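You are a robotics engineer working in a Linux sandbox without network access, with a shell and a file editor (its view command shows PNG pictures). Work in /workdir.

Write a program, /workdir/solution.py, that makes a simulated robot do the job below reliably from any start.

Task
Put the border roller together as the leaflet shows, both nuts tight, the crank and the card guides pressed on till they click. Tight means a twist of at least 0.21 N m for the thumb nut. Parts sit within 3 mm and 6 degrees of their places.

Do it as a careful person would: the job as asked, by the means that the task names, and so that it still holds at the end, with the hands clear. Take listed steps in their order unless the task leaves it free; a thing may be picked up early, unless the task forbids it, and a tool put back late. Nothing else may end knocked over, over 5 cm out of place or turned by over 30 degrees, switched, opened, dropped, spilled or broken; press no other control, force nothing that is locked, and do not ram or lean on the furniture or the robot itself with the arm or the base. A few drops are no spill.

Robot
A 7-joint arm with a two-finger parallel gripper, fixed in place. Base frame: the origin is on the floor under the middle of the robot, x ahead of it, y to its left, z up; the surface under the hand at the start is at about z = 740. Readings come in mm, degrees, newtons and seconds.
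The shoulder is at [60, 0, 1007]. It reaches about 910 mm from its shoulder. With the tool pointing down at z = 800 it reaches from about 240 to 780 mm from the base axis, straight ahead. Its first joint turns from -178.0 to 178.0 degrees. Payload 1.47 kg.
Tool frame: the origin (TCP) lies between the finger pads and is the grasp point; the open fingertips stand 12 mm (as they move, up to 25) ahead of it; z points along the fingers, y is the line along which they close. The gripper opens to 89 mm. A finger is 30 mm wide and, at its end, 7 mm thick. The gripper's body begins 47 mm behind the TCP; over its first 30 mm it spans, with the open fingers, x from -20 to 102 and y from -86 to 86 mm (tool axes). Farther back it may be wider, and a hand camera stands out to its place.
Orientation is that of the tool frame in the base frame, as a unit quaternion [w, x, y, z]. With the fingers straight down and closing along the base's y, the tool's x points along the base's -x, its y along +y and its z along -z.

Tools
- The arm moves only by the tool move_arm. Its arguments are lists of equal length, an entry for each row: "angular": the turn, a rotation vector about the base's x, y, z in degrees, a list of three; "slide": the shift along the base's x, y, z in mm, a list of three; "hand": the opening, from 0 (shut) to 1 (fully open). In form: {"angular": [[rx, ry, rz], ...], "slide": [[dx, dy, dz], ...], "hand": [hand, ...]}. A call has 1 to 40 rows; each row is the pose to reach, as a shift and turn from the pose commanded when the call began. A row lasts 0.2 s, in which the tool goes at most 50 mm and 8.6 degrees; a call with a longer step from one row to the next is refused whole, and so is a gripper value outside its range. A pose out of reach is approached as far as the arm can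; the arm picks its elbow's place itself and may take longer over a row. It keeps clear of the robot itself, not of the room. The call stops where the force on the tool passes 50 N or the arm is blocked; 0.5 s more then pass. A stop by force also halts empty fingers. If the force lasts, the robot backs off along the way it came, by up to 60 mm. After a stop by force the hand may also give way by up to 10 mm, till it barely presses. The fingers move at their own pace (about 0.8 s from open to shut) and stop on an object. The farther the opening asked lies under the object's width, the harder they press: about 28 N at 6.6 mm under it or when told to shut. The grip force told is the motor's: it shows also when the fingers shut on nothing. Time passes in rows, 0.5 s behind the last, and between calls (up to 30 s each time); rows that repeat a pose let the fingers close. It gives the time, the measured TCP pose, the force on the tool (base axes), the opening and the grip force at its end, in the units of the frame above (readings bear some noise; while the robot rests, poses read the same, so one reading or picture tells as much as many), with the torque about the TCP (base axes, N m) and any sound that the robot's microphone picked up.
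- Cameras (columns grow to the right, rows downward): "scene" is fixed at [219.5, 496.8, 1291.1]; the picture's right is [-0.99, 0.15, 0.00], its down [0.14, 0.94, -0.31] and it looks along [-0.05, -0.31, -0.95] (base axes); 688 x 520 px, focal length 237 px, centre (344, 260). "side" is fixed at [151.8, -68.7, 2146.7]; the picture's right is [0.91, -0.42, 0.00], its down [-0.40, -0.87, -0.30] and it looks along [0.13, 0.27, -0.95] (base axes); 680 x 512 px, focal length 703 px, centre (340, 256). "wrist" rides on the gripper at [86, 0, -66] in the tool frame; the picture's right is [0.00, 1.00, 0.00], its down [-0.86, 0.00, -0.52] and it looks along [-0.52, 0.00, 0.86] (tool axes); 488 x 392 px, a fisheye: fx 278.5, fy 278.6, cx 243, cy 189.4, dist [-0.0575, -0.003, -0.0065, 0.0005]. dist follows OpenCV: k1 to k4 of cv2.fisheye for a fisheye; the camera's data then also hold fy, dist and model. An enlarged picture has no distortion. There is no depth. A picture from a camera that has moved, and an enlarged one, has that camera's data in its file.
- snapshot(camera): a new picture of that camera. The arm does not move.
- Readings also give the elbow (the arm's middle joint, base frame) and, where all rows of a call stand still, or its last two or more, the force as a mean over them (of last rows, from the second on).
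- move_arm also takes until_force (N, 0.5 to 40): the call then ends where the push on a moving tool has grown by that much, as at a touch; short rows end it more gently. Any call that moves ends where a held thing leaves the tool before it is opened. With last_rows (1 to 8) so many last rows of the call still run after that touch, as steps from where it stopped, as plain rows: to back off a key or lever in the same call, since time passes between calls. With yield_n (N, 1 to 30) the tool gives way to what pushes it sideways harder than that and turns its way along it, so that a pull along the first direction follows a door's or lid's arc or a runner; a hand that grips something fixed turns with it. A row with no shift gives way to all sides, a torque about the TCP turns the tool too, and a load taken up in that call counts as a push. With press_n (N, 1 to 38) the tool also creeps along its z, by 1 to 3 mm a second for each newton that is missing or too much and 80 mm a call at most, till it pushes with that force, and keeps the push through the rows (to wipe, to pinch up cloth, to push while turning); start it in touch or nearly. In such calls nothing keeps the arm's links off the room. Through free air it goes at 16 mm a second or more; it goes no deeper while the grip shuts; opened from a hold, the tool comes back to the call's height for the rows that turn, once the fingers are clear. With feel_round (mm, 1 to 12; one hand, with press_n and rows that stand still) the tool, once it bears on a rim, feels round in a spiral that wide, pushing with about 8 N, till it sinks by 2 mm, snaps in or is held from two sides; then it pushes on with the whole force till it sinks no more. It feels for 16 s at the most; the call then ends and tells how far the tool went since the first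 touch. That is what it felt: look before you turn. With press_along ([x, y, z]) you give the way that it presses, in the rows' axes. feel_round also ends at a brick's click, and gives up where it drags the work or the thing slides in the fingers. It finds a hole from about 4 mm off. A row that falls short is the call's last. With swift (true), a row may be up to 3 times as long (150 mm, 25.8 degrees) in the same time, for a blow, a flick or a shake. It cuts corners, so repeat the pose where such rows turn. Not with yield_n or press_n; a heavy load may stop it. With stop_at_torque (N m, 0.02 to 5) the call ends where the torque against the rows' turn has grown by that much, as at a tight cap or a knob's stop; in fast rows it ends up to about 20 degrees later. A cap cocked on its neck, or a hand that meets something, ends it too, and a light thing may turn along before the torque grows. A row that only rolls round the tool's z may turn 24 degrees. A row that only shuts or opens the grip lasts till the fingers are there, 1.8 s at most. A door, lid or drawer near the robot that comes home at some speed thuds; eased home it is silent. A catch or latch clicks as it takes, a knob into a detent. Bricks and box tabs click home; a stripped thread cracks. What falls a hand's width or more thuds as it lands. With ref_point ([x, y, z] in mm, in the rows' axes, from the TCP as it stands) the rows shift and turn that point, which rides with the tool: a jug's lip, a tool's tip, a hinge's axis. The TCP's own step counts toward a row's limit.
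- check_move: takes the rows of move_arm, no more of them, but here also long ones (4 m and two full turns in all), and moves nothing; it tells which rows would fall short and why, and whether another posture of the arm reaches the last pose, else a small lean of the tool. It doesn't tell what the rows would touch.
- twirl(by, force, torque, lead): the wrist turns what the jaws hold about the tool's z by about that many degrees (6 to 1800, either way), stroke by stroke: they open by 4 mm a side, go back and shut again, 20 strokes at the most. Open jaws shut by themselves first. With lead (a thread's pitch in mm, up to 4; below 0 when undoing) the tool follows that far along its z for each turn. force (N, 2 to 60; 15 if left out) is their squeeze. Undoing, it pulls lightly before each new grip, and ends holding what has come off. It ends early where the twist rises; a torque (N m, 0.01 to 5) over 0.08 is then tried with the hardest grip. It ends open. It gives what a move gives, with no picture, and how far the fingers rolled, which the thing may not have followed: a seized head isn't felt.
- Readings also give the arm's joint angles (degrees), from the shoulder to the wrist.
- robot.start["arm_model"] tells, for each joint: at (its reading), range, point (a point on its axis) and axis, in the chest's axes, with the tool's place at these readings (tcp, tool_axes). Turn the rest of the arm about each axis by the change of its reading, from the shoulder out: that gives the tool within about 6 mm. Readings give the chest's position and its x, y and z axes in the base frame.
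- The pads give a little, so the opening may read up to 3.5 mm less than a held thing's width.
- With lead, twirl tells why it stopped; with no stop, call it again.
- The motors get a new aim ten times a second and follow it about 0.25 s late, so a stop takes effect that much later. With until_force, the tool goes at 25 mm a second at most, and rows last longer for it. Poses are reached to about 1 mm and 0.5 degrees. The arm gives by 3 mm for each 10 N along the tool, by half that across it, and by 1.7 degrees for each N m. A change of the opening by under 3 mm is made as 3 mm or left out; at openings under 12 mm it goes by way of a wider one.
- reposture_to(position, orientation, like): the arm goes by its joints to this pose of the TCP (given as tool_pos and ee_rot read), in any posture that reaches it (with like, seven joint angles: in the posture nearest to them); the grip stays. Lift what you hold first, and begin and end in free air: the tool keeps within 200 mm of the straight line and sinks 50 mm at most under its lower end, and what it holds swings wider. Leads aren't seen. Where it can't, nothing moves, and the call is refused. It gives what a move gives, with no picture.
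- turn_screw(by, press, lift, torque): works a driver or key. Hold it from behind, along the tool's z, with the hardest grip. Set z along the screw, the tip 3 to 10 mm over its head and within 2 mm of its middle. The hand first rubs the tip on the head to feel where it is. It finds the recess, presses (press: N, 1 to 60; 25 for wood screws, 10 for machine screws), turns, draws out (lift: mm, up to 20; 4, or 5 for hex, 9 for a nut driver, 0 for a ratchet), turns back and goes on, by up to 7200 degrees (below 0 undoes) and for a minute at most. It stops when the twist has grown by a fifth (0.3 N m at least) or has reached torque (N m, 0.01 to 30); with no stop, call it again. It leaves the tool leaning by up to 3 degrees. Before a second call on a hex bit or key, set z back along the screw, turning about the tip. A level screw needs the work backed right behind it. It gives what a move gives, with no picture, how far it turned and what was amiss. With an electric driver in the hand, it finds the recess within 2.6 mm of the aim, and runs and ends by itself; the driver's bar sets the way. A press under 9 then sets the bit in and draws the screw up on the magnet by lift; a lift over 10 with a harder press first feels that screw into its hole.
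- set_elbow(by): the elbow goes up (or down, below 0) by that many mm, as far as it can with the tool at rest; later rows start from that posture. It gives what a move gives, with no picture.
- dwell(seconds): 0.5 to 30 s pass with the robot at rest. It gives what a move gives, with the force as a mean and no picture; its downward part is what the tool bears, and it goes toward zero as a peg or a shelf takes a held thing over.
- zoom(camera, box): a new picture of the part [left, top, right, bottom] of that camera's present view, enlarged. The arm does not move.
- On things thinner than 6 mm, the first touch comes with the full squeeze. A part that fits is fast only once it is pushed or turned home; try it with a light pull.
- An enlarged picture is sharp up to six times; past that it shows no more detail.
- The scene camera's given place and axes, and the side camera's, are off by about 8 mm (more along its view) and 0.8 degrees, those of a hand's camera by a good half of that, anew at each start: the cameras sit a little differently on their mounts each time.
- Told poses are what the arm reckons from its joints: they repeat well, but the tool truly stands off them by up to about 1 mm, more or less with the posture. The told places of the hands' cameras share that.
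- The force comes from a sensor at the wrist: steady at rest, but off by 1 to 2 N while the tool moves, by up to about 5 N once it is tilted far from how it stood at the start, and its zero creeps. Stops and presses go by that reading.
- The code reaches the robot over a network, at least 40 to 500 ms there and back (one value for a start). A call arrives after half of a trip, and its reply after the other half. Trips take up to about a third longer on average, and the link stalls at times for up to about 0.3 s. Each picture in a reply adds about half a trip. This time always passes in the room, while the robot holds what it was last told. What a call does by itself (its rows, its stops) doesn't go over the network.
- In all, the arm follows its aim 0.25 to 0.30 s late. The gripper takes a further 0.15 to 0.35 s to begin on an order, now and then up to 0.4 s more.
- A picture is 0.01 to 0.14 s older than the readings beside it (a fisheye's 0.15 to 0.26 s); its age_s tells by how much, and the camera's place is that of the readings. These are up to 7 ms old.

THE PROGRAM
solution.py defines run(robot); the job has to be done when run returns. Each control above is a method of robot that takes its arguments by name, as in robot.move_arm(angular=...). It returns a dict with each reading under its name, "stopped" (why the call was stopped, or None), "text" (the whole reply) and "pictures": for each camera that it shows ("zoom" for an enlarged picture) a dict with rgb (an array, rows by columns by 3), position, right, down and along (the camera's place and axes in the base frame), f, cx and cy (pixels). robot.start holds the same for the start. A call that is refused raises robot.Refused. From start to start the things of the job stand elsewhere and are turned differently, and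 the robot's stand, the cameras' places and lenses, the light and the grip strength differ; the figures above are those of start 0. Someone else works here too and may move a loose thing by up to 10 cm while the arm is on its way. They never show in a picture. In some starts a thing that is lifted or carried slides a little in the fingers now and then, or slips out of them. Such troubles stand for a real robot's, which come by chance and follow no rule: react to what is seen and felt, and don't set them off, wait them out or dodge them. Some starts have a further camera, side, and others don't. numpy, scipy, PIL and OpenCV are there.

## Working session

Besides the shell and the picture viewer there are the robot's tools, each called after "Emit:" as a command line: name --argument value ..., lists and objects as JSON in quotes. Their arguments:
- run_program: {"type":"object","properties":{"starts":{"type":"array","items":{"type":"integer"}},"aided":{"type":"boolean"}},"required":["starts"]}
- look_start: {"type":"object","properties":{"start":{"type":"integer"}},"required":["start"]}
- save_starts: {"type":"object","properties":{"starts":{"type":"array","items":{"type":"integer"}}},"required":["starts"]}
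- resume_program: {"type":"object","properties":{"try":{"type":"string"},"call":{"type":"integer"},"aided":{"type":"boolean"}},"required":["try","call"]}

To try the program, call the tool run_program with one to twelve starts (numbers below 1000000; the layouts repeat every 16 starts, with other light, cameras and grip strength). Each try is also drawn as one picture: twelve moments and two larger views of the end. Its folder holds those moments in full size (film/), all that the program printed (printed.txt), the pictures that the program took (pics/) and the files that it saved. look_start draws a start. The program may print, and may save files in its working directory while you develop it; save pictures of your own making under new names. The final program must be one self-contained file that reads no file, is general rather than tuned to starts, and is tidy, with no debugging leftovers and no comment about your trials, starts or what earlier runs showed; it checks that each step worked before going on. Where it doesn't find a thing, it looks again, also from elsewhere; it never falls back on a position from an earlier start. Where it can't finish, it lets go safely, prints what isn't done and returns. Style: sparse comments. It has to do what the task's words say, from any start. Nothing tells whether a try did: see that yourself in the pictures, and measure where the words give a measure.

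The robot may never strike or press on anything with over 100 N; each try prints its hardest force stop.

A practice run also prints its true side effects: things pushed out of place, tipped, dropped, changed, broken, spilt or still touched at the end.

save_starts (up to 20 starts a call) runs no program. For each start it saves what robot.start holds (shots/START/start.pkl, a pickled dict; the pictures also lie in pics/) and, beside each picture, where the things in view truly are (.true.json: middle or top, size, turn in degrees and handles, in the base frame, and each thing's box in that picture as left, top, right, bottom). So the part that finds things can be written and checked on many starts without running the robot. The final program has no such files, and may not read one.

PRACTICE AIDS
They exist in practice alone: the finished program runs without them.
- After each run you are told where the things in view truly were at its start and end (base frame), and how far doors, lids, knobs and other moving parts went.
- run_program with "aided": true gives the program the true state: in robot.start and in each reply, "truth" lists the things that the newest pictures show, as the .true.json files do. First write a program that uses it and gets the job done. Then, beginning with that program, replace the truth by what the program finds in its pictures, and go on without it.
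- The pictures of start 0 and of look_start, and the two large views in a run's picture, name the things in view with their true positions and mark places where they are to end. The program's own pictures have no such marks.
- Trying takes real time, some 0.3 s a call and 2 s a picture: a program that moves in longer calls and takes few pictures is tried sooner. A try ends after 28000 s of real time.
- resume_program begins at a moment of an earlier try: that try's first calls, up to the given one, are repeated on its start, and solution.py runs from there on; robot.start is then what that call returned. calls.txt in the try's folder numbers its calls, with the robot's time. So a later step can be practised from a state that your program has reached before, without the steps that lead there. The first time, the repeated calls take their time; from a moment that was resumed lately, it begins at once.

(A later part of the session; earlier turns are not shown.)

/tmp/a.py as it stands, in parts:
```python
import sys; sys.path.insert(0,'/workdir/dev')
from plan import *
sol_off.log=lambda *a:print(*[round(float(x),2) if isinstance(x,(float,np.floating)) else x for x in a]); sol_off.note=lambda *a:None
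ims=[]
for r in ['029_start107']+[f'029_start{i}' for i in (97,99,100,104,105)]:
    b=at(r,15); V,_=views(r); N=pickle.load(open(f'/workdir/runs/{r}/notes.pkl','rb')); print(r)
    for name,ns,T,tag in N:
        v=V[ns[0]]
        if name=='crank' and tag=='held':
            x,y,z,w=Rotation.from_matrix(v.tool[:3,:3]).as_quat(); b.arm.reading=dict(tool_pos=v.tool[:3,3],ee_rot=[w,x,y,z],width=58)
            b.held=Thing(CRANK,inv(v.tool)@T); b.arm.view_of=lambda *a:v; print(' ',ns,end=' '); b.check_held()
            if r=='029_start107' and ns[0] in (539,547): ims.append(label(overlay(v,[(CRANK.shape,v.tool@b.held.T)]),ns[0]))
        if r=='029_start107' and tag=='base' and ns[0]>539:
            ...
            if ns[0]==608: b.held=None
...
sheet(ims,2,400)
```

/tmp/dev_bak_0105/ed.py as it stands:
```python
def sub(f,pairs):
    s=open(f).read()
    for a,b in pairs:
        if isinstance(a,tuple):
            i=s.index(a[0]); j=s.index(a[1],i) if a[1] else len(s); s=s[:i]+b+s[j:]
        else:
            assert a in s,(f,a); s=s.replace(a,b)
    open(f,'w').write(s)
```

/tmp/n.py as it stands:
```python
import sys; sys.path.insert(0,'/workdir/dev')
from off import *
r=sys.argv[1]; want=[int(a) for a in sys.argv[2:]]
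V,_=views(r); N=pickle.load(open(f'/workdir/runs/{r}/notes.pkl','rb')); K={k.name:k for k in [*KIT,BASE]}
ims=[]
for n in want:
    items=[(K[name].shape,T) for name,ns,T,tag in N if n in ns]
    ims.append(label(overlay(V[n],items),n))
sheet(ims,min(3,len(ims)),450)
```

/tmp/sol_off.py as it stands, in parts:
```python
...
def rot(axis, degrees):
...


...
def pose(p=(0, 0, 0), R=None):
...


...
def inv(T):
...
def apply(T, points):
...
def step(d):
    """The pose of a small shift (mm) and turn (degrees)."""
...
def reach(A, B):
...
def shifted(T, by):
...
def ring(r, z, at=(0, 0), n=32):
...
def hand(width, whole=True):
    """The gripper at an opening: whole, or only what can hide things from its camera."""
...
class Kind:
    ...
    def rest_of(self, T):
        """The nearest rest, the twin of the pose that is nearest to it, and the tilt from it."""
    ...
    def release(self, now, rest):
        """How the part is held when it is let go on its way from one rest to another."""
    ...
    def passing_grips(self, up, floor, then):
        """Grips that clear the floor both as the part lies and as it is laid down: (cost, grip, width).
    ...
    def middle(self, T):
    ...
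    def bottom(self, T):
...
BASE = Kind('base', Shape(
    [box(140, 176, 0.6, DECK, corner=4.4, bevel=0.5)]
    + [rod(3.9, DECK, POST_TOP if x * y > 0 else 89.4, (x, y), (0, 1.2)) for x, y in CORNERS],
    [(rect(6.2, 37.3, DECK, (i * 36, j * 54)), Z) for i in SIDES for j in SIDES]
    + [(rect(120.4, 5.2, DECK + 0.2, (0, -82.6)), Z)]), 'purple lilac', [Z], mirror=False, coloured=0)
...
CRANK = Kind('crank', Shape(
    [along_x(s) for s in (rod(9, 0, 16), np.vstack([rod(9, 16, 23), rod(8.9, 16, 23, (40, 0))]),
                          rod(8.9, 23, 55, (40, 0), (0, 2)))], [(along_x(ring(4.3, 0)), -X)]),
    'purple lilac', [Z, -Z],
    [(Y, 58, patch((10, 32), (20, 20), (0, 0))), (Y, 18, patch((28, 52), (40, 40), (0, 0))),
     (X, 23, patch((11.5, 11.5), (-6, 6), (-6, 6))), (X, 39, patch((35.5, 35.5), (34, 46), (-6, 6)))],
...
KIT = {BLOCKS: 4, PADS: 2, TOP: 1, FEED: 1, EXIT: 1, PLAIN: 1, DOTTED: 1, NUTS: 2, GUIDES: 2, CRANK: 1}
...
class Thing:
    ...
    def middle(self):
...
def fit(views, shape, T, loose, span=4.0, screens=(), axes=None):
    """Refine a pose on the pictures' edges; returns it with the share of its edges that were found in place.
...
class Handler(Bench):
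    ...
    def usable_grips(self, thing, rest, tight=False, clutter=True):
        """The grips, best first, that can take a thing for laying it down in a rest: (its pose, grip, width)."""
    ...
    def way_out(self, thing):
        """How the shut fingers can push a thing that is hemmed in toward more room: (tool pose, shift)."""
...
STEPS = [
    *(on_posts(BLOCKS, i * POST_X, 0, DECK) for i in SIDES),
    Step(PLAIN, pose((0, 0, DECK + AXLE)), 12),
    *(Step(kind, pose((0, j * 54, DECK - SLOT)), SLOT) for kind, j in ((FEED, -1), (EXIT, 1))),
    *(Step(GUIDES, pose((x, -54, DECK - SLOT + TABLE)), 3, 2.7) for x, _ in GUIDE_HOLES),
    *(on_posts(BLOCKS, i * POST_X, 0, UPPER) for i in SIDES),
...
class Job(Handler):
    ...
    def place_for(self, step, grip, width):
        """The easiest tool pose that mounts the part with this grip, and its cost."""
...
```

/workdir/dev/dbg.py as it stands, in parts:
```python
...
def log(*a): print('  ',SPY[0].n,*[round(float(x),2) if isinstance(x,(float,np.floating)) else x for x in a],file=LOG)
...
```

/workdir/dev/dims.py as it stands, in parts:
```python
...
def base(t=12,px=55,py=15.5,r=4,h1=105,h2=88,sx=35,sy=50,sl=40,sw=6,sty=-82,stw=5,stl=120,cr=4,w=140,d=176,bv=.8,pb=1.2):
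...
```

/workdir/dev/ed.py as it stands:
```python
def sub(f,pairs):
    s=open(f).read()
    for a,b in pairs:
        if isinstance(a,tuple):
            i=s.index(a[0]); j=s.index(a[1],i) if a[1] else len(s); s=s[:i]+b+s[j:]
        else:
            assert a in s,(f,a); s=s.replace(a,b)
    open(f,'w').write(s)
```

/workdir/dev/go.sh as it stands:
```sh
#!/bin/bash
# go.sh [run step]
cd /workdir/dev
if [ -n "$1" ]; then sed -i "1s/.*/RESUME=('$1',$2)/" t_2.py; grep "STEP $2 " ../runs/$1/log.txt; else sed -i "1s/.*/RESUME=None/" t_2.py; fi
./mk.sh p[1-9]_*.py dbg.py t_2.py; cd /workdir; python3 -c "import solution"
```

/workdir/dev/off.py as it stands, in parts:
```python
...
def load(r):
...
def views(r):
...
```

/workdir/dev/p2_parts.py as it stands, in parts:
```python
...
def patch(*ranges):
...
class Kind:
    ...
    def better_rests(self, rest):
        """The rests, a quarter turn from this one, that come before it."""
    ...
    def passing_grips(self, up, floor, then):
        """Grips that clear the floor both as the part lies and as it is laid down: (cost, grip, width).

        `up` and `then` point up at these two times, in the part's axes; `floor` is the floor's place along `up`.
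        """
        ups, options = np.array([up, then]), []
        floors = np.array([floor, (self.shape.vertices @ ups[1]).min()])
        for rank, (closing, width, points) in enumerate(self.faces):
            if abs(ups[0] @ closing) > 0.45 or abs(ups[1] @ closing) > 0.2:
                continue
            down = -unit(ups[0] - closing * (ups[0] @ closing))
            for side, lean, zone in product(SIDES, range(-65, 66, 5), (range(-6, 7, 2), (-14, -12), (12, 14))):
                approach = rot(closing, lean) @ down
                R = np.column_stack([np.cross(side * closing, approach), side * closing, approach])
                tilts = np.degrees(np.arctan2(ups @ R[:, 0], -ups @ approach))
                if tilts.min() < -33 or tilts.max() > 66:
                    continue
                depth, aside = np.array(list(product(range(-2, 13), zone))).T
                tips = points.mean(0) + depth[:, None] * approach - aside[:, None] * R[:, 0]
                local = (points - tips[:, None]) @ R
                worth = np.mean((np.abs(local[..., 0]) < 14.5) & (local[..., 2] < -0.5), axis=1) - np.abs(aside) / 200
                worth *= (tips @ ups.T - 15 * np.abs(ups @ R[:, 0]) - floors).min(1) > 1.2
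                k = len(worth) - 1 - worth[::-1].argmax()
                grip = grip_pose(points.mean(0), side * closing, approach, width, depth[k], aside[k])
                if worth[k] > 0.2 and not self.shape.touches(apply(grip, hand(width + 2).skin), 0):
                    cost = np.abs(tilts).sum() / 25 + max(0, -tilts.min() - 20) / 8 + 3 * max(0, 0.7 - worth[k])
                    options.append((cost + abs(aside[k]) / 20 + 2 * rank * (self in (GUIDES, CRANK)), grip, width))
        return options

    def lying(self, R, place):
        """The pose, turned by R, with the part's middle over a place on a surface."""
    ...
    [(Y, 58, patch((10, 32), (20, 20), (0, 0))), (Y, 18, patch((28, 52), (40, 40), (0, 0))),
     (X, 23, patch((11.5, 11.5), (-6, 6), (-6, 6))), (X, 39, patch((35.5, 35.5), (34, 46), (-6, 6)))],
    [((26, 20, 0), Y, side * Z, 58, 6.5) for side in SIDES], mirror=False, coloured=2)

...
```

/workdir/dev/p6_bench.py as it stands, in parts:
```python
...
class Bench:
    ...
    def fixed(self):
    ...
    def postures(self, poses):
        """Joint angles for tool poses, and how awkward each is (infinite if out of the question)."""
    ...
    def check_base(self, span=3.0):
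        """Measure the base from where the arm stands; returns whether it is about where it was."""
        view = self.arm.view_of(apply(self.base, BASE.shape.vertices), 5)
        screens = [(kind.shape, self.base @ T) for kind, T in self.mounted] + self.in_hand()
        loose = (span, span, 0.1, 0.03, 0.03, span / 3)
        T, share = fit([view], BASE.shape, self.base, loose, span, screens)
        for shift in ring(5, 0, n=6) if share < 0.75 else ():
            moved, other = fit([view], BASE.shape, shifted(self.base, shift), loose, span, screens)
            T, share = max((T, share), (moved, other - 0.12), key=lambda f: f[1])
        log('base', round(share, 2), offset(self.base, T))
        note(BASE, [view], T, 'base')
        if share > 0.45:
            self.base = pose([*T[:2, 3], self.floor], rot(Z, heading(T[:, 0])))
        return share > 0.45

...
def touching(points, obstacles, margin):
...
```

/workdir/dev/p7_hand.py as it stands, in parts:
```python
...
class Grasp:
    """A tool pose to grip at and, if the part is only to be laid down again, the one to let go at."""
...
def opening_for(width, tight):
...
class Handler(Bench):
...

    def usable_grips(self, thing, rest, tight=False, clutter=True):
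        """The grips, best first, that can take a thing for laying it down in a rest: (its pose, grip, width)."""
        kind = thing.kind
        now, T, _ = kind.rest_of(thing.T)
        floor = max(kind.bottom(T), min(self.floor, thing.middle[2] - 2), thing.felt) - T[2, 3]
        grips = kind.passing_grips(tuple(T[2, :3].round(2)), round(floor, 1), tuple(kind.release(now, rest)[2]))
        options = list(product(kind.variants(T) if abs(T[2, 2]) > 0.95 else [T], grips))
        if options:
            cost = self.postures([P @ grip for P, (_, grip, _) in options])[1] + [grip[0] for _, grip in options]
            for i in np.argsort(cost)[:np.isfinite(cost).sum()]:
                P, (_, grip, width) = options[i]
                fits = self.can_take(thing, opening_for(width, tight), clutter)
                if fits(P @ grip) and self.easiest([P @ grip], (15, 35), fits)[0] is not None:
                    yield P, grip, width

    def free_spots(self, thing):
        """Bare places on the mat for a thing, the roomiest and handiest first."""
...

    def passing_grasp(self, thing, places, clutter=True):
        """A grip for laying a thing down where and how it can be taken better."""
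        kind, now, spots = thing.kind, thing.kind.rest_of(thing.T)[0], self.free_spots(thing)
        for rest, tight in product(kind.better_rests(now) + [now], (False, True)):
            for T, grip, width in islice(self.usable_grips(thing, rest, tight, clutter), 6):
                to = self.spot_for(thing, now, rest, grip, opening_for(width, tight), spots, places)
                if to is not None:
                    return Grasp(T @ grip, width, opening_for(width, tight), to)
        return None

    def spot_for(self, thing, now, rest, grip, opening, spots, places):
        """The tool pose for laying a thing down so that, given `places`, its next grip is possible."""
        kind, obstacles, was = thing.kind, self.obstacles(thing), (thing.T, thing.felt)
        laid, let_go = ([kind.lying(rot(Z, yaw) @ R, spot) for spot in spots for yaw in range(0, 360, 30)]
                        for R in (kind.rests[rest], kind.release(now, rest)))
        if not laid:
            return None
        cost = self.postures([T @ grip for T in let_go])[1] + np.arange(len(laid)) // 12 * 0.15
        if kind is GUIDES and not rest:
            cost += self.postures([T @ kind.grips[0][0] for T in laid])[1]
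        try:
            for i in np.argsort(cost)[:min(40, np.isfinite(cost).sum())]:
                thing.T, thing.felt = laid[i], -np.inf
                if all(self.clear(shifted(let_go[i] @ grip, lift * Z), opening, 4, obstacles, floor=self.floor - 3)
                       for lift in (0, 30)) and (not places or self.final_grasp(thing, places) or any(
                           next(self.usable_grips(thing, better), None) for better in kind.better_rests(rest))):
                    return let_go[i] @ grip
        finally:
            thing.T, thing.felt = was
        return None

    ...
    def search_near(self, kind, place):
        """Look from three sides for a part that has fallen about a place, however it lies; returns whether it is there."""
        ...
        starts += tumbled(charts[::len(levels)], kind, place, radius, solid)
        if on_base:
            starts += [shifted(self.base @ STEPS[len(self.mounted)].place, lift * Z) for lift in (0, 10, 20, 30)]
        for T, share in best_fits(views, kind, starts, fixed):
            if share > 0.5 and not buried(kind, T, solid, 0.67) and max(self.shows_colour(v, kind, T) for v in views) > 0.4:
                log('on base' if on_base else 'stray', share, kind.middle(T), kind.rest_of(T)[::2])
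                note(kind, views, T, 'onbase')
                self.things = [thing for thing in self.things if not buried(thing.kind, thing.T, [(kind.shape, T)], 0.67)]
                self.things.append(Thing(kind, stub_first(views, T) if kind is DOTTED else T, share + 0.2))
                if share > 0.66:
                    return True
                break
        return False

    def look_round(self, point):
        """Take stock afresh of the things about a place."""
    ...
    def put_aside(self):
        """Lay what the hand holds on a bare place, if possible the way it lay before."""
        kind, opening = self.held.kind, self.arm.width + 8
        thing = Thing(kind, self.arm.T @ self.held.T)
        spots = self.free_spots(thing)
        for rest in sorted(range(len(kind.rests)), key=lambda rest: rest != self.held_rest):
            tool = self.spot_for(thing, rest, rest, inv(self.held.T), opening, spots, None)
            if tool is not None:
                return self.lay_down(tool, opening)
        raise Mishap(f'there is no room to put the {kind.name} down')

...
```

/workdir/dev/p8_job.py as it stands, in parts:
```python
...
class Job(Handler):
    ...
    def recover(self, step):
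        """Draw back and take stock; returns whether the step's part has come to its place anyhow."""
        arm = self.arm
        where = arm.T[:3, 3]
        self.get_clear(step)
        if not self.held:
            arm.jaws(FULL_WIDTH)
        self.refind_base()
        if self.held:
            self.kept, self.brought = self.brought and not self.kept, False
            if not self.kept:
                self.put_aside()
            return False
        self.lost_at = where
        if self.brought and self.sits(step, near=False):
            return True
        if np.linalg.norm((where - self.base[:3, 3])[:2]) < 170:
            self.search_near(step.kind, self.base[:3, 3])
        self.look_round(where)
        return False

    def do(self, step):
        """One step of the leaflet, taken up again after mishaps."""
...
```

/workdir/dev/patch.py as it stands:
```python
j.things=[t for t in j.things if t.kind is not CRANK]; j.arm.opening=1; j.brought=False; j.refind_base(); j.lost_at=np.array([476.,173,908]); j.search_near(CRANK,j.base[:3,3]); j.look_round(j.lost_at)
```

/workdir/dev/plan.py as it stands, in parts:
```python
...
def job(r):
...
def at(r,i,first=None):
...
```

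View /tmp/m.png

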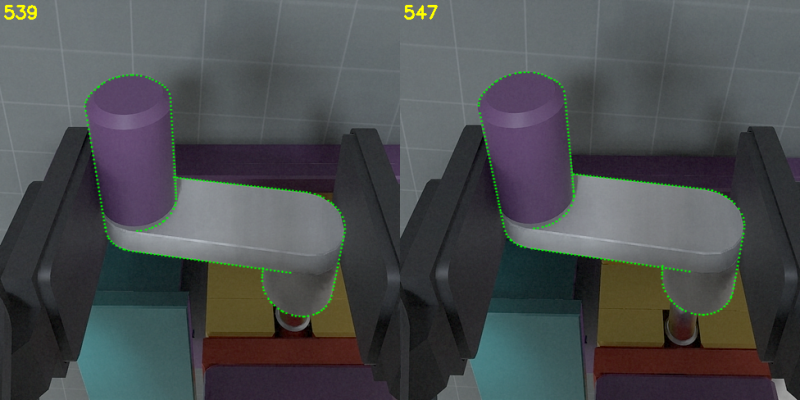

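Emit:
resume_program --try "029_start107" --call 608

```text
start 107: the program ran to its end; ended at 1775 s after 130 calls; force stops 0; side effects: none; picture: runs/030_start107/film.png
truly, at the start (base frame, mm): roller base middle [437.0, 256.0, 798.0], turned 139.0 degrees; bearing block middle [423.0, 401.0, 759.0], turned 166.0 degrees; bearing block middle [162.0, 555.0, 759.0], turned 120.0 degrees; bearing block middle [123.0, 472.0, 759.0], turned -4.0 degrees; bearing block middle [292.0, 466.0, 759.0], turned 128.0 degrees; pressure pad middle [516.0, 185.0, 750.0], turned 153.0 degrees; pressure pad middle [761.0, 174.0, 750.0], turned 60.0 degrees; plain roller middle [585.0, 111.0, 766.0], turned 45.0 degrees; dotted roller middle [633.0, 147.0, 766.0], turned 45.0 degrees; feed table middle [336.0, 356.0, 766.0], turned 20.0 degrees; exit table middle [239.0, 502.0, 766.0], turned 72.0 degrees; top bridge middle [340.0, 537.0, 752.0], turned -45.0 degrees; card guide middle [330.0, 438.0, 753.0], turned 28.0 degrees; card guide middle [555.0, 311.0, 753.0], turned -132.0 degrees; thumb nut middle [653.0, 14.0, 755.0], turned 160.0 degrees; thumb nut middle [536.0, -26.0, 755.0], turned 132.0 degrees
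truly, at the end (base frame, mm): roller base middle [442.0, 251.0, 798.0], turned 139.0 degrees; bearing block middle [484.0, 215.0, 777.0], turned 139.0 degrees; bearing block middle [400.0, 288.0, 804.0], turned -41.0 degrees; bearing block middle [401.0, 287.0, 777.0], turned -41.0 degrees; bearing block middle [484.0, 215.0, 804.0], turned 139.0 degrees; pressure pad middle [400.0, 287.0, 821.0], turned 139.0 degrees; pressure pad middle [484.0, 215.0, 821.0], turned -41.0 degrees; plain roller middle [442.0, 252.0, 785.0], turned -131.0 degrees; dotted roller middle [437.0, 256.0, 811.0], turned -131.0 degrees; feed table middle [478.0, 292.0, 777.0], turned -41.0 degrees; exit table middle [406.0, 211.0, 777.0], turned -41.0 degrees; top bridge middle [442.0, 251.0, 831.0], turned 139.0 degrees; card guide middle [496.0, 276.0, 803.0], turned 9.0 degrees; card guide middle [459.0, 308.0, 803.0], turned 50.0 degrees; thumb nut middle [494.0, 228.0, 846.0], turned 99.0 degrees; thumb nut middle [389.0, 275.0, 846.0], turned -174.0 degrees
FAILED 15 Stuck('no crank is to be had')
```

```bash
cd /workdir/dev; cut -c1-170 ../runs/030_start107/log.txt | head -30; cat > /tmp/e.py <<'E'
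from ed import sub
sub('p6_bench.py',[("""        for shift in ring(5, 0, n=6) if share < 0.75 else ():
            moved, other = fit([view], BASE.shape, shifted(self.base, shift), loose, span, screens)
""","""        for far, yaw in product((4, 8, 13, 19) if share < 0.75 else (), range(0, 360, 45)):
            moved, other = fit([view], BASE.shape, self.base @ pose(rot(Z, yaw) @ X * far), loose, 3, screens)
""")])
E
PYTHONPATH=. python3 /tmp/e.py; OMP_NUM_THREADS=1 python3 /tmp/a.py | grep -A1 base; rm /tmp/m.png; OMP_NUM_THREADS=1 python3 /tmp/n.py 030_start107 $(grep -E "stray|on base" ../runs/030_start107/log.txt | awk '{print $1}' | head -6)
```

```text
   499 base 0.67 [-6.12 -0.02  0.   -0.   -0.   -0.18]
   508 on base 0.93 [529.37 181.24 766.99] (1, 60.98672566710936)
STEP 15 crank 511 37
   547 on base 0.89 [529.22 181.07 767.33] (1, 60.58152253536236)
   551 examine crank [0.96] (1, 60.70343655175984) [529.74 181.54 768.37]
   551 no grasp
   553 examine crank [0.96] (1, 60.6416070682336) [530.   181.31 768.68]
   553 no grasp
   582 examine crank [0.36] (0, 8.318612508593699) [558.71 162.92 761.6 ]
   589 examine crank [0.29] (0, 22.218413704221188) [210.72 801.05 755.39]
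   609 examine crank [0.15] (0, 5.853177225625916e-06) [553.19 152.21 755.18]
   622 on base 0.94 [529.32 181.32 767.61] (1, 60.87515650649776)
   626 examine crank [0.95] (1, 60.673494786462626) [529.63 181.4  768.35]
   626 no grasp
Traceback (most recent call last):
  File "solution.py", line 2183, in run
    j.do(step)
    ~~~~^^^^^^
  File "solution.py", line 2069, in do
    self.mount(step)
    ~~~~~~~~~~^^^^^^
  File "solution.py", line 2005, in mount
    self.fetch(kind, [self.place_for(step, *grip)[1] for grip in kind.grips])
    ~~~~~~~~~~^^^^^^^^^^^^^^^^^^^^^^^^^^^^^^^^^^^^^^^^^^^^^^^^^^^^^^^^^^^^^^^
  File "solution.py", line 1650, in fetch
    thing = self.next_thing(kind)
  File "solution.py", line 1582, in next_thing
    raise Stuck(f'no {kind.name} is to be had')
<run_path>.Stuck: no crank is to be had
  [540] base 0.99 [ 0.    0.01 -0.   -0.    0.   -0.02]
       [436.13 255.54 746.22]
--
  [548] base 0.82 [-6.71  0.29  0.   -0.    0.   -0.28]
       [441.79 251.57 746.22]
  [553] base 0.64 [ 0.03  0.   -0.01  0.   -0.   -0.  ]
       [434.21 258.56 746.22]
--
  [575] base 0.85 [-11.16  -0.07  -0.     0.     0.     0.11]
       [441.52 251.46 746.22]
  [580] base 0.64 [-0.    0.   -0.01  0.   -0.   -0.  ]
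       [434.21 258.24 746.22]
--
  [608] base 0.65 [ 0.    0.   -0.01  0.   -0.    0.  ]
       [434.02 258.84 746.22]
```

View /tmp/m.png

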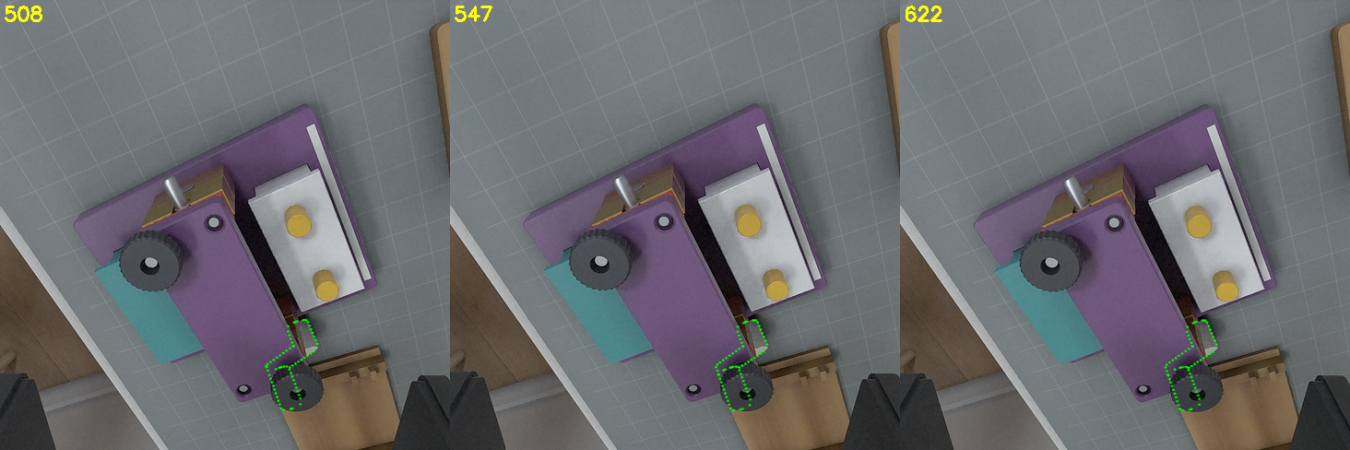

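```bash
cd /workdir/dev; cat > /tmp/b.py <<'E'
import sys; sys.path.insert(0,'/workdir/dev')
from plan import *
import re
def one(r):
    cv2.setNumThreads(1)
    b=job(r); V,_=views(r); N=pickle.load(open(f'/workdir/runs/{r}/notes.pkl','rb')); out=[]
    L=open(f'/workdir/runs/{r}/log.txt').read(); steps=[int(x) for x in re.findall(r'STEP \d+ \D+ (\d+)',L)]
    low={int(n) for n,s in re.findall(r'(\d+) base (\S+)',L) if float(s)<0.75}; held=None; K={k.name:k for k in KIT}
    for name,ns,T,tag in N:
        if tag=='held': held=(ns[0],K[name].shape,T)
        if tag=='base' and ns[0] in low:
            i=sum(s<ns[0] for s in steps)-1; v=V[ns[0]]
            scr=[(s.kind.shape,T@s.place) for s in STEPS[:i]]+([held[1:]] if held and held[0]==ns[0]-1 else [])
            loose=(3,3,.1,.03,.03,1); T0,s0=fit([v],BASE.shape,T,loose,3,scr)
            alt=[fit([v],BASE.shape,T@pose(rot(Z,yaw)@X*far),loose,3,scr) for far,yaw in product((4,8,13,19),range(0,360,45))]
            P,s=max([a for a in alt if reach(a[0],T0)>1.5],key=lambda a:a[1])
            out.append(f'{i}/{ns[0]}:{s0:.2f}{s-s0:+.2f}'+(f'({reach(P,T0):.0f}mm)' if s>s0-.03 else ''))
    return r+' '+' '.join(out)
with Pool(2) as p:
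    for o in p.imap(one,[f'029_start{i}' for i in range(96,108)]): print(o,flush=True)
E
OMP_NUM_THREADS=1 python3 /tmp/b.py
cat > /tmp/c.py <<'E'
import sys; sys.path.insert(0,'/workdir/dev')
from plan import *
b=at('030_start107',15,'029_start107'); N=pickle.load(open('/workdir/runs/030_start107/notes.pkl','rb'))
T=[T for n,ns,T,tag in N if tag=='onbase'][-1]; print(T, b.base[:3,3], CRANK.bottom(T)); th=Thing(CRANK,T,1); b.things=[th]
print('in base axes',apply(inv(b.base),[T[:3,3],apply(T,[55,40,0])]))
print([ (s.low,s.high) for s,_ in b.clutter])
places=[b.place_for(STEPS[15],*g)[1] for g in CRANK.grips]; print(places)
for rest in (0,1):
    now,P,_=CRANK.rest_of(T); floor=max(CRANK.bottom(P),min(b.floor,th.middle[2]-2))-P[2,3]
    g=CRANK.passing_grips(tuple(P[2,:3].round(2)),round(floor,1),tuple(CRANK.release(now,rest)[2]))
    print(rest,len(g),[(w,round(c,1)) for c,_,w in g][:10],len(list(b.usable_grips(th,rest,True))),len(list(b.usable_grips(th,rest,True,False))))
print(b.way_out(th))
E
OMP_NUM_THREADS=1 python3 /tmp/c.py
```

```text
029_start96 4/189:0.65-0.17 6/361:0.69-0.08 11/512:0.75-0.29 14/623:0.67-0.13
029_start97 2/110:0.76-0.23 3/139:0.56-0.14 4/168:0.73-0.22 5/216:0.69-0.23 6/285:0.72-0.10 10/402:0.73-0.22 13/518:0.73-0.10 14/535:0.67-0.04 14/545:0.74-0.14
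029_start98 3/139:0.74-0.34 5/220:0.74-0.29 5/229:0.73-0.15 5/235:0.73-0.28 9/378:0.56+0.03(13mm) 13/484:0.73-0.10
029_start99 0/63:0.64-0.10 2/115:0.70-0.14 4/168:0.57-0.05 5/223:0.67-0.04 6/297:0.66-0.18 10/440:0.76-0.17 13/540:0.73-0.21 13/567:0.67-0.18 14/591:0.78-0.24 14/630:0.66-0.02(4mm)
029_start100 3/166:0.74-0.24 4/188:0.72-0.12 5/244:0.72-0.23 10/507:0.72-0.30 13/672:0.71-0.12 15/789:0.84+0.03(12mm)
029_start101 3/140:0.56-0.14 9/386:0.60-0.09
029_start102 4/171:0.69-0.22 5/232:0.72-0.26 6/294:0.74-0.29 14/514:0.71-0.15
029_start103 4/170:0.58-0.16 12/462:0.83-0.13
029_start104 3/146:0.73-0.20 9/375:0.68-0.04
029_start105 4/227:0.68-0.22 5/295:0.73-0.24 9/479:0.61-0.00(9mm) 11/535:0.75-0.28 15/715:0.51+0.43(4mm)
029_start106 4/182:0.61-0.12 5/234:0.71-0.18 8/376:0.75-0.27 14/641:0.72-0.11
029_start107 5/207:0.72-0.26 6/261:0.67-0.22 15/548:0.41+0.52(7mm) 15/553:0.64+0.09(10mm) 15/575:0.35+0.62(11mm) 15/580:0.64+0.10(10mm) 15/608:0.65+0.10(10mm)
[[  0.47  -0.14   0.87 519.16]
 [ -0.35  -0.94   0.04 209.57]
 [  0.81  -0.32  -0.49 751.71]
 [  0.     0.     0.     1.  ]] [441.3  251.85 746.22] 746.4634792629447
in base axes [[ -86.48  -19.27    5.49]
 [-138.97   10.06   37.25]]
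[(array([494.  , 358.  , 746.22]), array([588.  , 453.  , 759.22])), (array([562.  , 164.  , 746.22]), array([611.  , 217.  , 759.22])), (array([585.  ,  68.  , 746.22]), array([688.  , 214.  , 774.22])), (array([527.  ,  53.  , 746.22]), array([686.  , 212.  , 774.22])), (array([ 442.  , -129.  ,  746.22]), array([575.  ,  18.  , 774.22])), (array([525.  , 131.  , 746.22]), array([607.  , 216.  , 759.22]))]
[np.float64(4.511813693710162e-06), np.float64(4.113060836938471e-06), np.float64(4.29245844573659e-06), np.float64(4.769860806120316e-06)]
0 0 [] 0 0
1 48 [(58, np.float64(4.0)), (58, np.float64(3.4)), (58, np.float64(3.4)), (58, np.float64(3.0)), (58, np.float64(3.4)), (58, np.float64(3.4)), (58, np.float64(3.2)), (58, np.float64(3.4)), (58, np.float64(3.0)), (58, np.float64(3.6))] 0 0
None
```

```bash
cd /workdir/dev; sed -i 's/(moved, other - 0.12), key/(moved, other - 0.06), key/' p6_bench.py; cat >> /tmp/c.py <<'E'
from collections import Counter
print(Counter(w for _,_,w in g))
for c,grip,w in g:
    if w==58: continue
    t=P@grip; op=w+7
    print(w,round(c,1),t[:3,2],t[:3,0],b.postures([t])[1],[touching(apply(t,hand(op).skin),o,1) for o in (b.fixed(),b.clutter)],touching(apply(t,hand(op).skin),[(CRANK.shape,T)],.5))
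E
OMP_NUM_THREADS=1 python3 /tmp/c.py | tail -n +11 | cut -c1-150 | head -30
```

```text
None
Counter({58: 28, 18: 20})
18 6.0 [-0.04  0.33 -0.94] [-0.99  0.12  0.08] [inf] [False, True] False
18 5.7 [-0.04  0.33 -0.94] [-0.99  0.12  0.08] [inf] [False, True] False
18 5.6 [ 0.05  0.32 -0.95] [-0.99  0.15 -0.  ] [inf] [False, True] False
18 5.5 [ 0.05  0.32 -0.95] [-0.99  0.15 -0.  ] [inf] [False, True] False
18 5.4 [ 0.14  0.3  -0.94] [-0.98  0.17 -0.09] [inf] [False, True] False
18 5.6 [ 0.14  0.3  -0.94] [-0.98  0.17 -0.09] [inf] [False, True] False
18 5.3 [ 0.22  0.29 -0.93] [-0.97  0.2  -0.17] [inf] [False, True] False
18 5.3 [ 0.31  0.27 -0.91] [-0.94  0.22 -0.25] [inf] [False, True] False
18 5.1 [ 0.39  0.25 -0.89] [-0.91  0.25 -0.33] [2.62] [False, True] False
18 5.7 [ 0.46  0.23 -0.86] [-0.88  0.27 -0.4 ] [0.31] [True, True] False
18 4.4 [ 0.74  0.12 -0.67] [ 0.66 -0.33  0.67] [0.55] [True, True] False
18 5.5 [ 0.74  0.12 -0.67] [ 0.66 -0.33  0.67] [0.51] [True, True] False
18 4.4 [ 0.79  0.09 -0.6 ] [ 0.6  -0.34  0.73] [inf] [True, True] False
18 5.5 [ 0.79  0.09 -0.6 ] [ 0.6  -0.34  0.73] [inf] [True, True] False
18 4.4 [ 0.84  0.06 -0.54] [ 0.53 -0.34  0.78] [inf] [True, True] False
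18 5.5 [ 0.84  0.06 -0.54] [ 0.53 -0.34  0.78] [inf] [True, True] False
18 4.4 [ 0.88  0.03 -0.47] [ 0.45 -0.35  0.82] [inf] [True, True] False
18 5.6 [ 0.88  0.03 -0.47] [ 0.45 -0.35  0.82] [inf] [True, True] False
18 4.8 [ 0.92  0.   -0.4 ] [ 0.37 -0.35  0.86] [inf] [True, True] False
18 6.0 [ 0.92  0.   -0.4 ] [ 0.37 -0.35  0.86] [inf] [True, True] False
```

```bash
cd /workdir/dev; cat > /tmp/e.py <<'E'
from ed import sub
sub('p2_parts.py',[
("abs(ups[1] @ closing) > 0.2:","(abs(ups[1] @ closing) > 0.2 and up != then):"),
("""(X, 39, patch((35.5, 35.5), (34, 46), (-6, 6)))],""","""(X, 39, patch((35.5, 35.5), (34, 46), (-6, 6)))]
    + [(rot(X, a) @ Y, 18, patch((28, 52), (40, 40), (0, 0))) for a in range(30, 180, 30)],"""),
("2 * rank * (self in","2 * min(rank, 3) * (self in"),
])
sub('p7_hand.py',[
("""    def usable_grips(self, thing, rest, tight=False, clutter=True):
        \"\"\"The grips, best first, that can take a thing for laying it down in a rest: (its pose, grip, width).\"\"\"
        kind = thing.kind
        now, T, _ = kind.rest_of(thing.T)
""","""    def usable_grips(self, thing, release, tight=False, clutter=True):
        \"\"\"The grips, best first, for laying a thing down turned by `release`: (its pose, grip, width).\"\"\"
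        kind, T = thing.kind, thing.kind.rest_of(thing.T)[1]
"""),
("tuple(kind.release(now, rest)[2]))","tuple(release[2].round(2)))"),
(("    def passing_grasp","        if not laid:"),'''    def passing_grasp(self, thing, places, clutter=True):
        """A grip for laying a thing down where and how it can be taken better; one that leans may stay as it is."""
        kind, spots = thing.kind, self.free_spots(thing)
        now, leaning, tilt = kind.rest_of(thing.T)
        plans = [(rest, kind.release(now, rest), places) for rest in kind.better_rests(now) + [now]]
        for (rest, release, goals), tight in product(plans + [(now, leaning[:3, :3], None)] * (tilt > 10), (False, True)):
            for T, grip, width in islice(self.usable_grips(thing, release, tight, clutter), 6):
                to = self.spot_for(thing, rest, release, grip, opening_for(width, tight), spots, goals)
                if to is not None:
                    return Grasp(T @ grip, width, opening_for(width, tight), to)
        return None

    def spot_for(self, thing, rest, release, grip, opening, spots, places):
        """The tool pose for laying a thing down so that, given `places`, its next grip is possible."""
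        kind, obstacles, was = thing.kind, self.obstacles(thing), (thing.T, thing.felt)
        laid, let_go = ([kind.lying(rot(Z, yaw) @ R, spot) for spot in spots for yaw in range(0, 360, 30)]
                        for R in (kind.rests[rest], release))
'''),
("next(self.usable_grips(thing, better), None) for better in kind.better_rests(rest))):",
 "next(self.usable_grips(thing, kind.release(rest, better)), None)\n                           for better in kind.better_rests(rest))):"),
("""        for rest in sorted(range(len(kind.rests)), key=lambda rest: rest != self.held_rest):
            tool = self.spot_for(thing, rest, rest, inv(self.held.T), opening, spots, None)
""","""        for release in [kind.rests[self.held_rest], *kind.rests, thing.T[:3, :3]]:
            tool = self.spot_for(thing, self.held_rest, release, inv(self.held.T), opening, spots, None)
"""),
])
E
PYTHONPATH=. python3 /tmp/e.py; python3 - <<'E'
s=open('/tmp/c.py').read().split('for rest in (0,1)')[0]+'''
t=time.time()
for cl in (True,False):
    g=b.passing_grasp(th,places,cl); print(cl,g and (g.width,g.tool[:3,2],g.tool[:3,0],g.to[:3,3]),time.time()-t)
'''
open('/tmp/c.py','w').write(s)
E
OMP_NUM_THREADS=1 python3 /tmp/c.py | tail -n 2; OMP_NUM_THREADS=1 python3 plan.py 029_start96 029_start100 029_start102 029_start107; ./go.sh 029_start107 15
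```

```text
True None 1.6952447891235352
False (18, array([ 0.05,  0.32, -0.95]), array([ 0.99, -0.15,  0.  ]), array([547.52,  71.63, 783.6 ])) 2.0351216793060303
029_start96:  bea0:F bea1:10F bea2:20F bea3:10F pre0:F pre1:0F top0:F fee0:F fee1:10F fee2:10F fee3:210F exi0:F exi1:0F exi2:10F exi3:10F pla0:F dot0:F thu0:F thu1:10F thu2:10F car0:0F car1:00F cra0:F cra1:F
029_start100:  bea0:X(7s)@[412. 383.]r520 bea1:10F bea2:20F bea3:310F pre0:F pre1:0F top0:F fee0:F fee1:0F fee2:10F fee3:210F exi0:F exi1:0F exi2:10F exi3:210F pla0:0F dot0:nnF thu0:F thu1:0F thu2:10F car0:F car1:00F(6s) cra0:F cra1:1F
029_start102:  bea0:0F bea1:10F bea2:0F bea3:20F pre0:0F pre1:0F top0:0F fee0:F fee1:10F fee2:10F fee3:310F exi0:F exi1:0F exi2:210F exi3:210F pla0:F dot0:F thu0:0F thu1:0F thu2:10F car0:0F car1:00F(11s) cra0:F cra1:F
029_start107:  bea0:F bea1:0F bea2:1111111L@[622. 245.]r613 bea3:20F pre0:nF pre1:0F top0:F fee0:F fee1:0F fee2:210F fee3:10F exi0:F exi1:10F exi2:10F exi3:10F pla0:F dot0:F thu0:0F thu1:0F thu2:10F car0:0F(8s) car1:0F cra0:F cra1:F
STEP 15 crank 497 67
```

Emit:
resume_program --try "029_start107" --call 608

```text
start 107: the program ran to its end; ended at 1700 s after 100 calls; force stops 0; side effects: none; picture: runs/031_start107/film.png
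truly, at the start (base frame, mm): roller base middle [437.0, 256.0, 798.0], turned 139.0 degrees; bearing block middle [423.0, 401.0, 759.0], turned 166.0 degrees; bearing block middle [162.0, 555.0, 759.0], turned 120.0 degrees; bearing block middle [123.0, 472.0, 759.0], turned -4.0 degrees; bearing block middle [292.0, 466.0, 759.0], turned 128.0 degrees; pressure pad middle [516.0, 185.0, 750.0], turned 153.0 degrees; pressure pad middle [761.0, 174.0, 750.0], turned 60.0 degrees; plain roller middle [585.0, 111.0, 766.0], turned 45.0 degrees; dotted roller middle [633.0, 147.0, 766.0], turned 45.0 degrees; feed table middle [336.0, 356.0, 766.0], turned 20.0 degrees; exit table middle [239.0, 502.0, 766.0], turned 72.0 degrees; top bridge middle [340.0, 537.0, 752.0], turned -45.0 degrees; card guide middle [330.0, 438.0, 753.0], turned 28.0 degrees; card guide middle [555.0, 311.0, 753.0], turned -132.0 degrees; thumb nut middle [653.0, 14.0, 755.0], turned 160.0 degrees; thumb nut middle [536.0, -26.0, 755.0], turned 132.0 degrees
truly, at the end (base frame, mm): roller base middle [442.0, 251.0, 798.0], turned 139.0 degrees; bearing block middle [484.0, 215.0, 777.0], turned 139.0 degrees; bearing block middle [400.0, 288.0, 804.0], turned -41.0 degrees; bearing block middle [401.0, 287.0, 777.0], turned -41.0 degrees; bearing block middle [484.0, 215.0, 804.0], turned 139.0 degrees; pressure pad middle [400.0, 287.0, 821.0], turned 139.0 degrees; dotted roller middle [437.0, 257.0, 811.0], turned -131.0 degrees; feed table middle [478.0, 292.0, 777.0], turned -41.0 degrees; exit table middle [406.0, 211.0, 777.0], turned -41.0 degrees; top bridge middle [442.0, 251.0, 831.0], turned 139.0 degrees; card guide middle [496.0, 276.0, 803.0], turned 9.0 degrees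; card guide middle [459.0, 308.0, 803.0], turned 50.0 degrees; thumb nut middle [494.0, 228.0, 846.0], turned 99.0 degrees; thumb nut middle [389.0, 275.0, 846.0], turned -174.0 degrees; roller crank middle [386.0, 328.0, 811.0], turned 49.0 degrees; project board middle [516.0, 380.0, 743.0], turned -45.0 degrees
DONE
```

```bash
cd /workdir/dev; cut -c1-170 ../runs/031_start107/log.txt | head -40
```

```text
   499 base 0.74 [-6.25 -0.29  0.01 -0.   -0.   -0.19]
   508 on base 0.93 [529.42 181.13 767.22] (1, 60.79427148065761)
STEP 15 crank 511 32
   547 on base 0.91 [529.33 181.24 766.94] (1, 60.82929992189374)
   551 examine crank [0.95] (1, 60.716545377326064) [529.42 181.67 768.27]
   556 take False lean 25 0.98 [-0.01  0.14  0.01 -0.06 -0.06  0.26] [529.36 181.46 768.1 ]
   559 gripped 17.8 [-0.28  0.47  0.11 -0.15 -0.03  0.12]
   566 held [ 0.47 -0.64  0.41  1.1  -0.03 -0.17] 0.73 [ 0.48 -0.19  0.83  1.62 -1.67 -0.3 ]
   568 laid 1.7
   575 examine crank [0.28, 0.98] (1, 6.879635780800212e-05) [285.9  445.8  755.18]
   579 take True lean 0 0.98 [-0.07  0.09 -0.01  0.    0.    0.27] [286.17 445.82 755.18]
   584 gripped 57.7 [ 0.5  -0.3   0.32 -0.05 -0.16  0.24]
   588 held [-1.43  0.14 -0.68  1.55 -0.32 -0.15] 0.95 [-1.56  0.15 -0.51  1.37 -0.92 -0.1 ]
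   589 base 0.96 [-0.07  0.22 -0.01 -0.    0.   -0.05]
   590 play 0.91 [-1.85 -0.01  0.08 -0.   -0.02  0.02]
   592 hover 0 [ 0.    0.02 -0.14 -0.    0.05  0.1 ]
   593 seat 1.45 [-5.5  3.3  0.4] ['snap']
```

```bash
cd /workdir/dev; rm -f patch.py; cat > /tmp/e.py <<'E'
from ed import sub
sub('p8_job.py',[("""        if np.linalg.norm((where - self.base[:3, 3])[:2]) < 170:
            self.search_near(step.kind, self.base[:3, 3])
        self.look_round(where)
""","""        self.look_round(where)
        if np.linalg.norm((where - self.base[:3, 3])[:2]) < 170:
            self.search_near(step.kind, self.base[:3, 3])
""")])
sub('p7_hand.py',[("else T, share + 0.2))","else T, 1.0))"),
("""        plans = [(rest, kind.release(now, rest), places) for rest in kind.better_rests(now) + [now]]
        for (rest, release, goals), tight in product(plans + [(now, leaning[:3, :3], None)] * (tilt > 10), (False, True)):
""","""        plans = [(rest, kind.release(now, rest), goals) for goals in (places, None) for rest in kind.better_rests(now)]
        plans += [(now, kind.rests[now], places)] + [(now, leaning[:3, :3], None)] * (tilt > 10)
        for (rest, release, goals), tight in product(plans, (False, True)):
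""")])
E
PYTHONPATH=. python3 /tmp/e.py;  OMP_NUM_THREADS=1 python3 plan.py 029_start96 029_start100 029_start102 029_start107; ./go.sh
```

```text
029_start96:  bea0:F bea1:10F bea2:20F bea3:10F pre0:F pre1:0F top0:F fee0:F fee1:10F fee2:10F fee3:210F exi0:F exi1:0F exi2:10F exi3:10F pla0:F dot0:F thu0:F thu1:10F thu2:10F car0:0F car1:00F cra0:F cra1:F
029_start100:  bea0:X(7s)@[412. 383.]r520 bea1:10F bea2:20F bea3:310F pre0:F pre1:0F top0:F fee0:F fee1:0F fee2:10F fee3:210F exi0:F exi1:0F exi2:10F exi3:210F pla0:0F dot0:nnF thu0:F thu1:0F thu2:10F car0:F car1:00F cra0:F cra1:1F
029_start102:  bea0:0F bea1:10F bea2:0F bea3:20F pre0:0F pre1:0F top0:0F fee0:F fee1:10F fee2:10F fee3:310F exi0:F exi1:0F exi2:210F exi3:210F pla0:F dot0:F thu0:0F thu1:0F thu2:10F car0:0F car1:00F(11s) cra0:F cra1:F
029_start107:  bea0:F bea1:0F bea2:1111111L(6s)@[622. 245.]r613 bea3:20F pre0:nF pre1:0F top0:F fee0:F fee1:0F fee2:210F fee3:10F exi0:F exi1:10F exi2:10F exi3:10F pla0:F dot0:F thu0:0F thu1:0F thu2:10F car0:0F(8s) car1:00F(14s) cra0:F cra1:F
```

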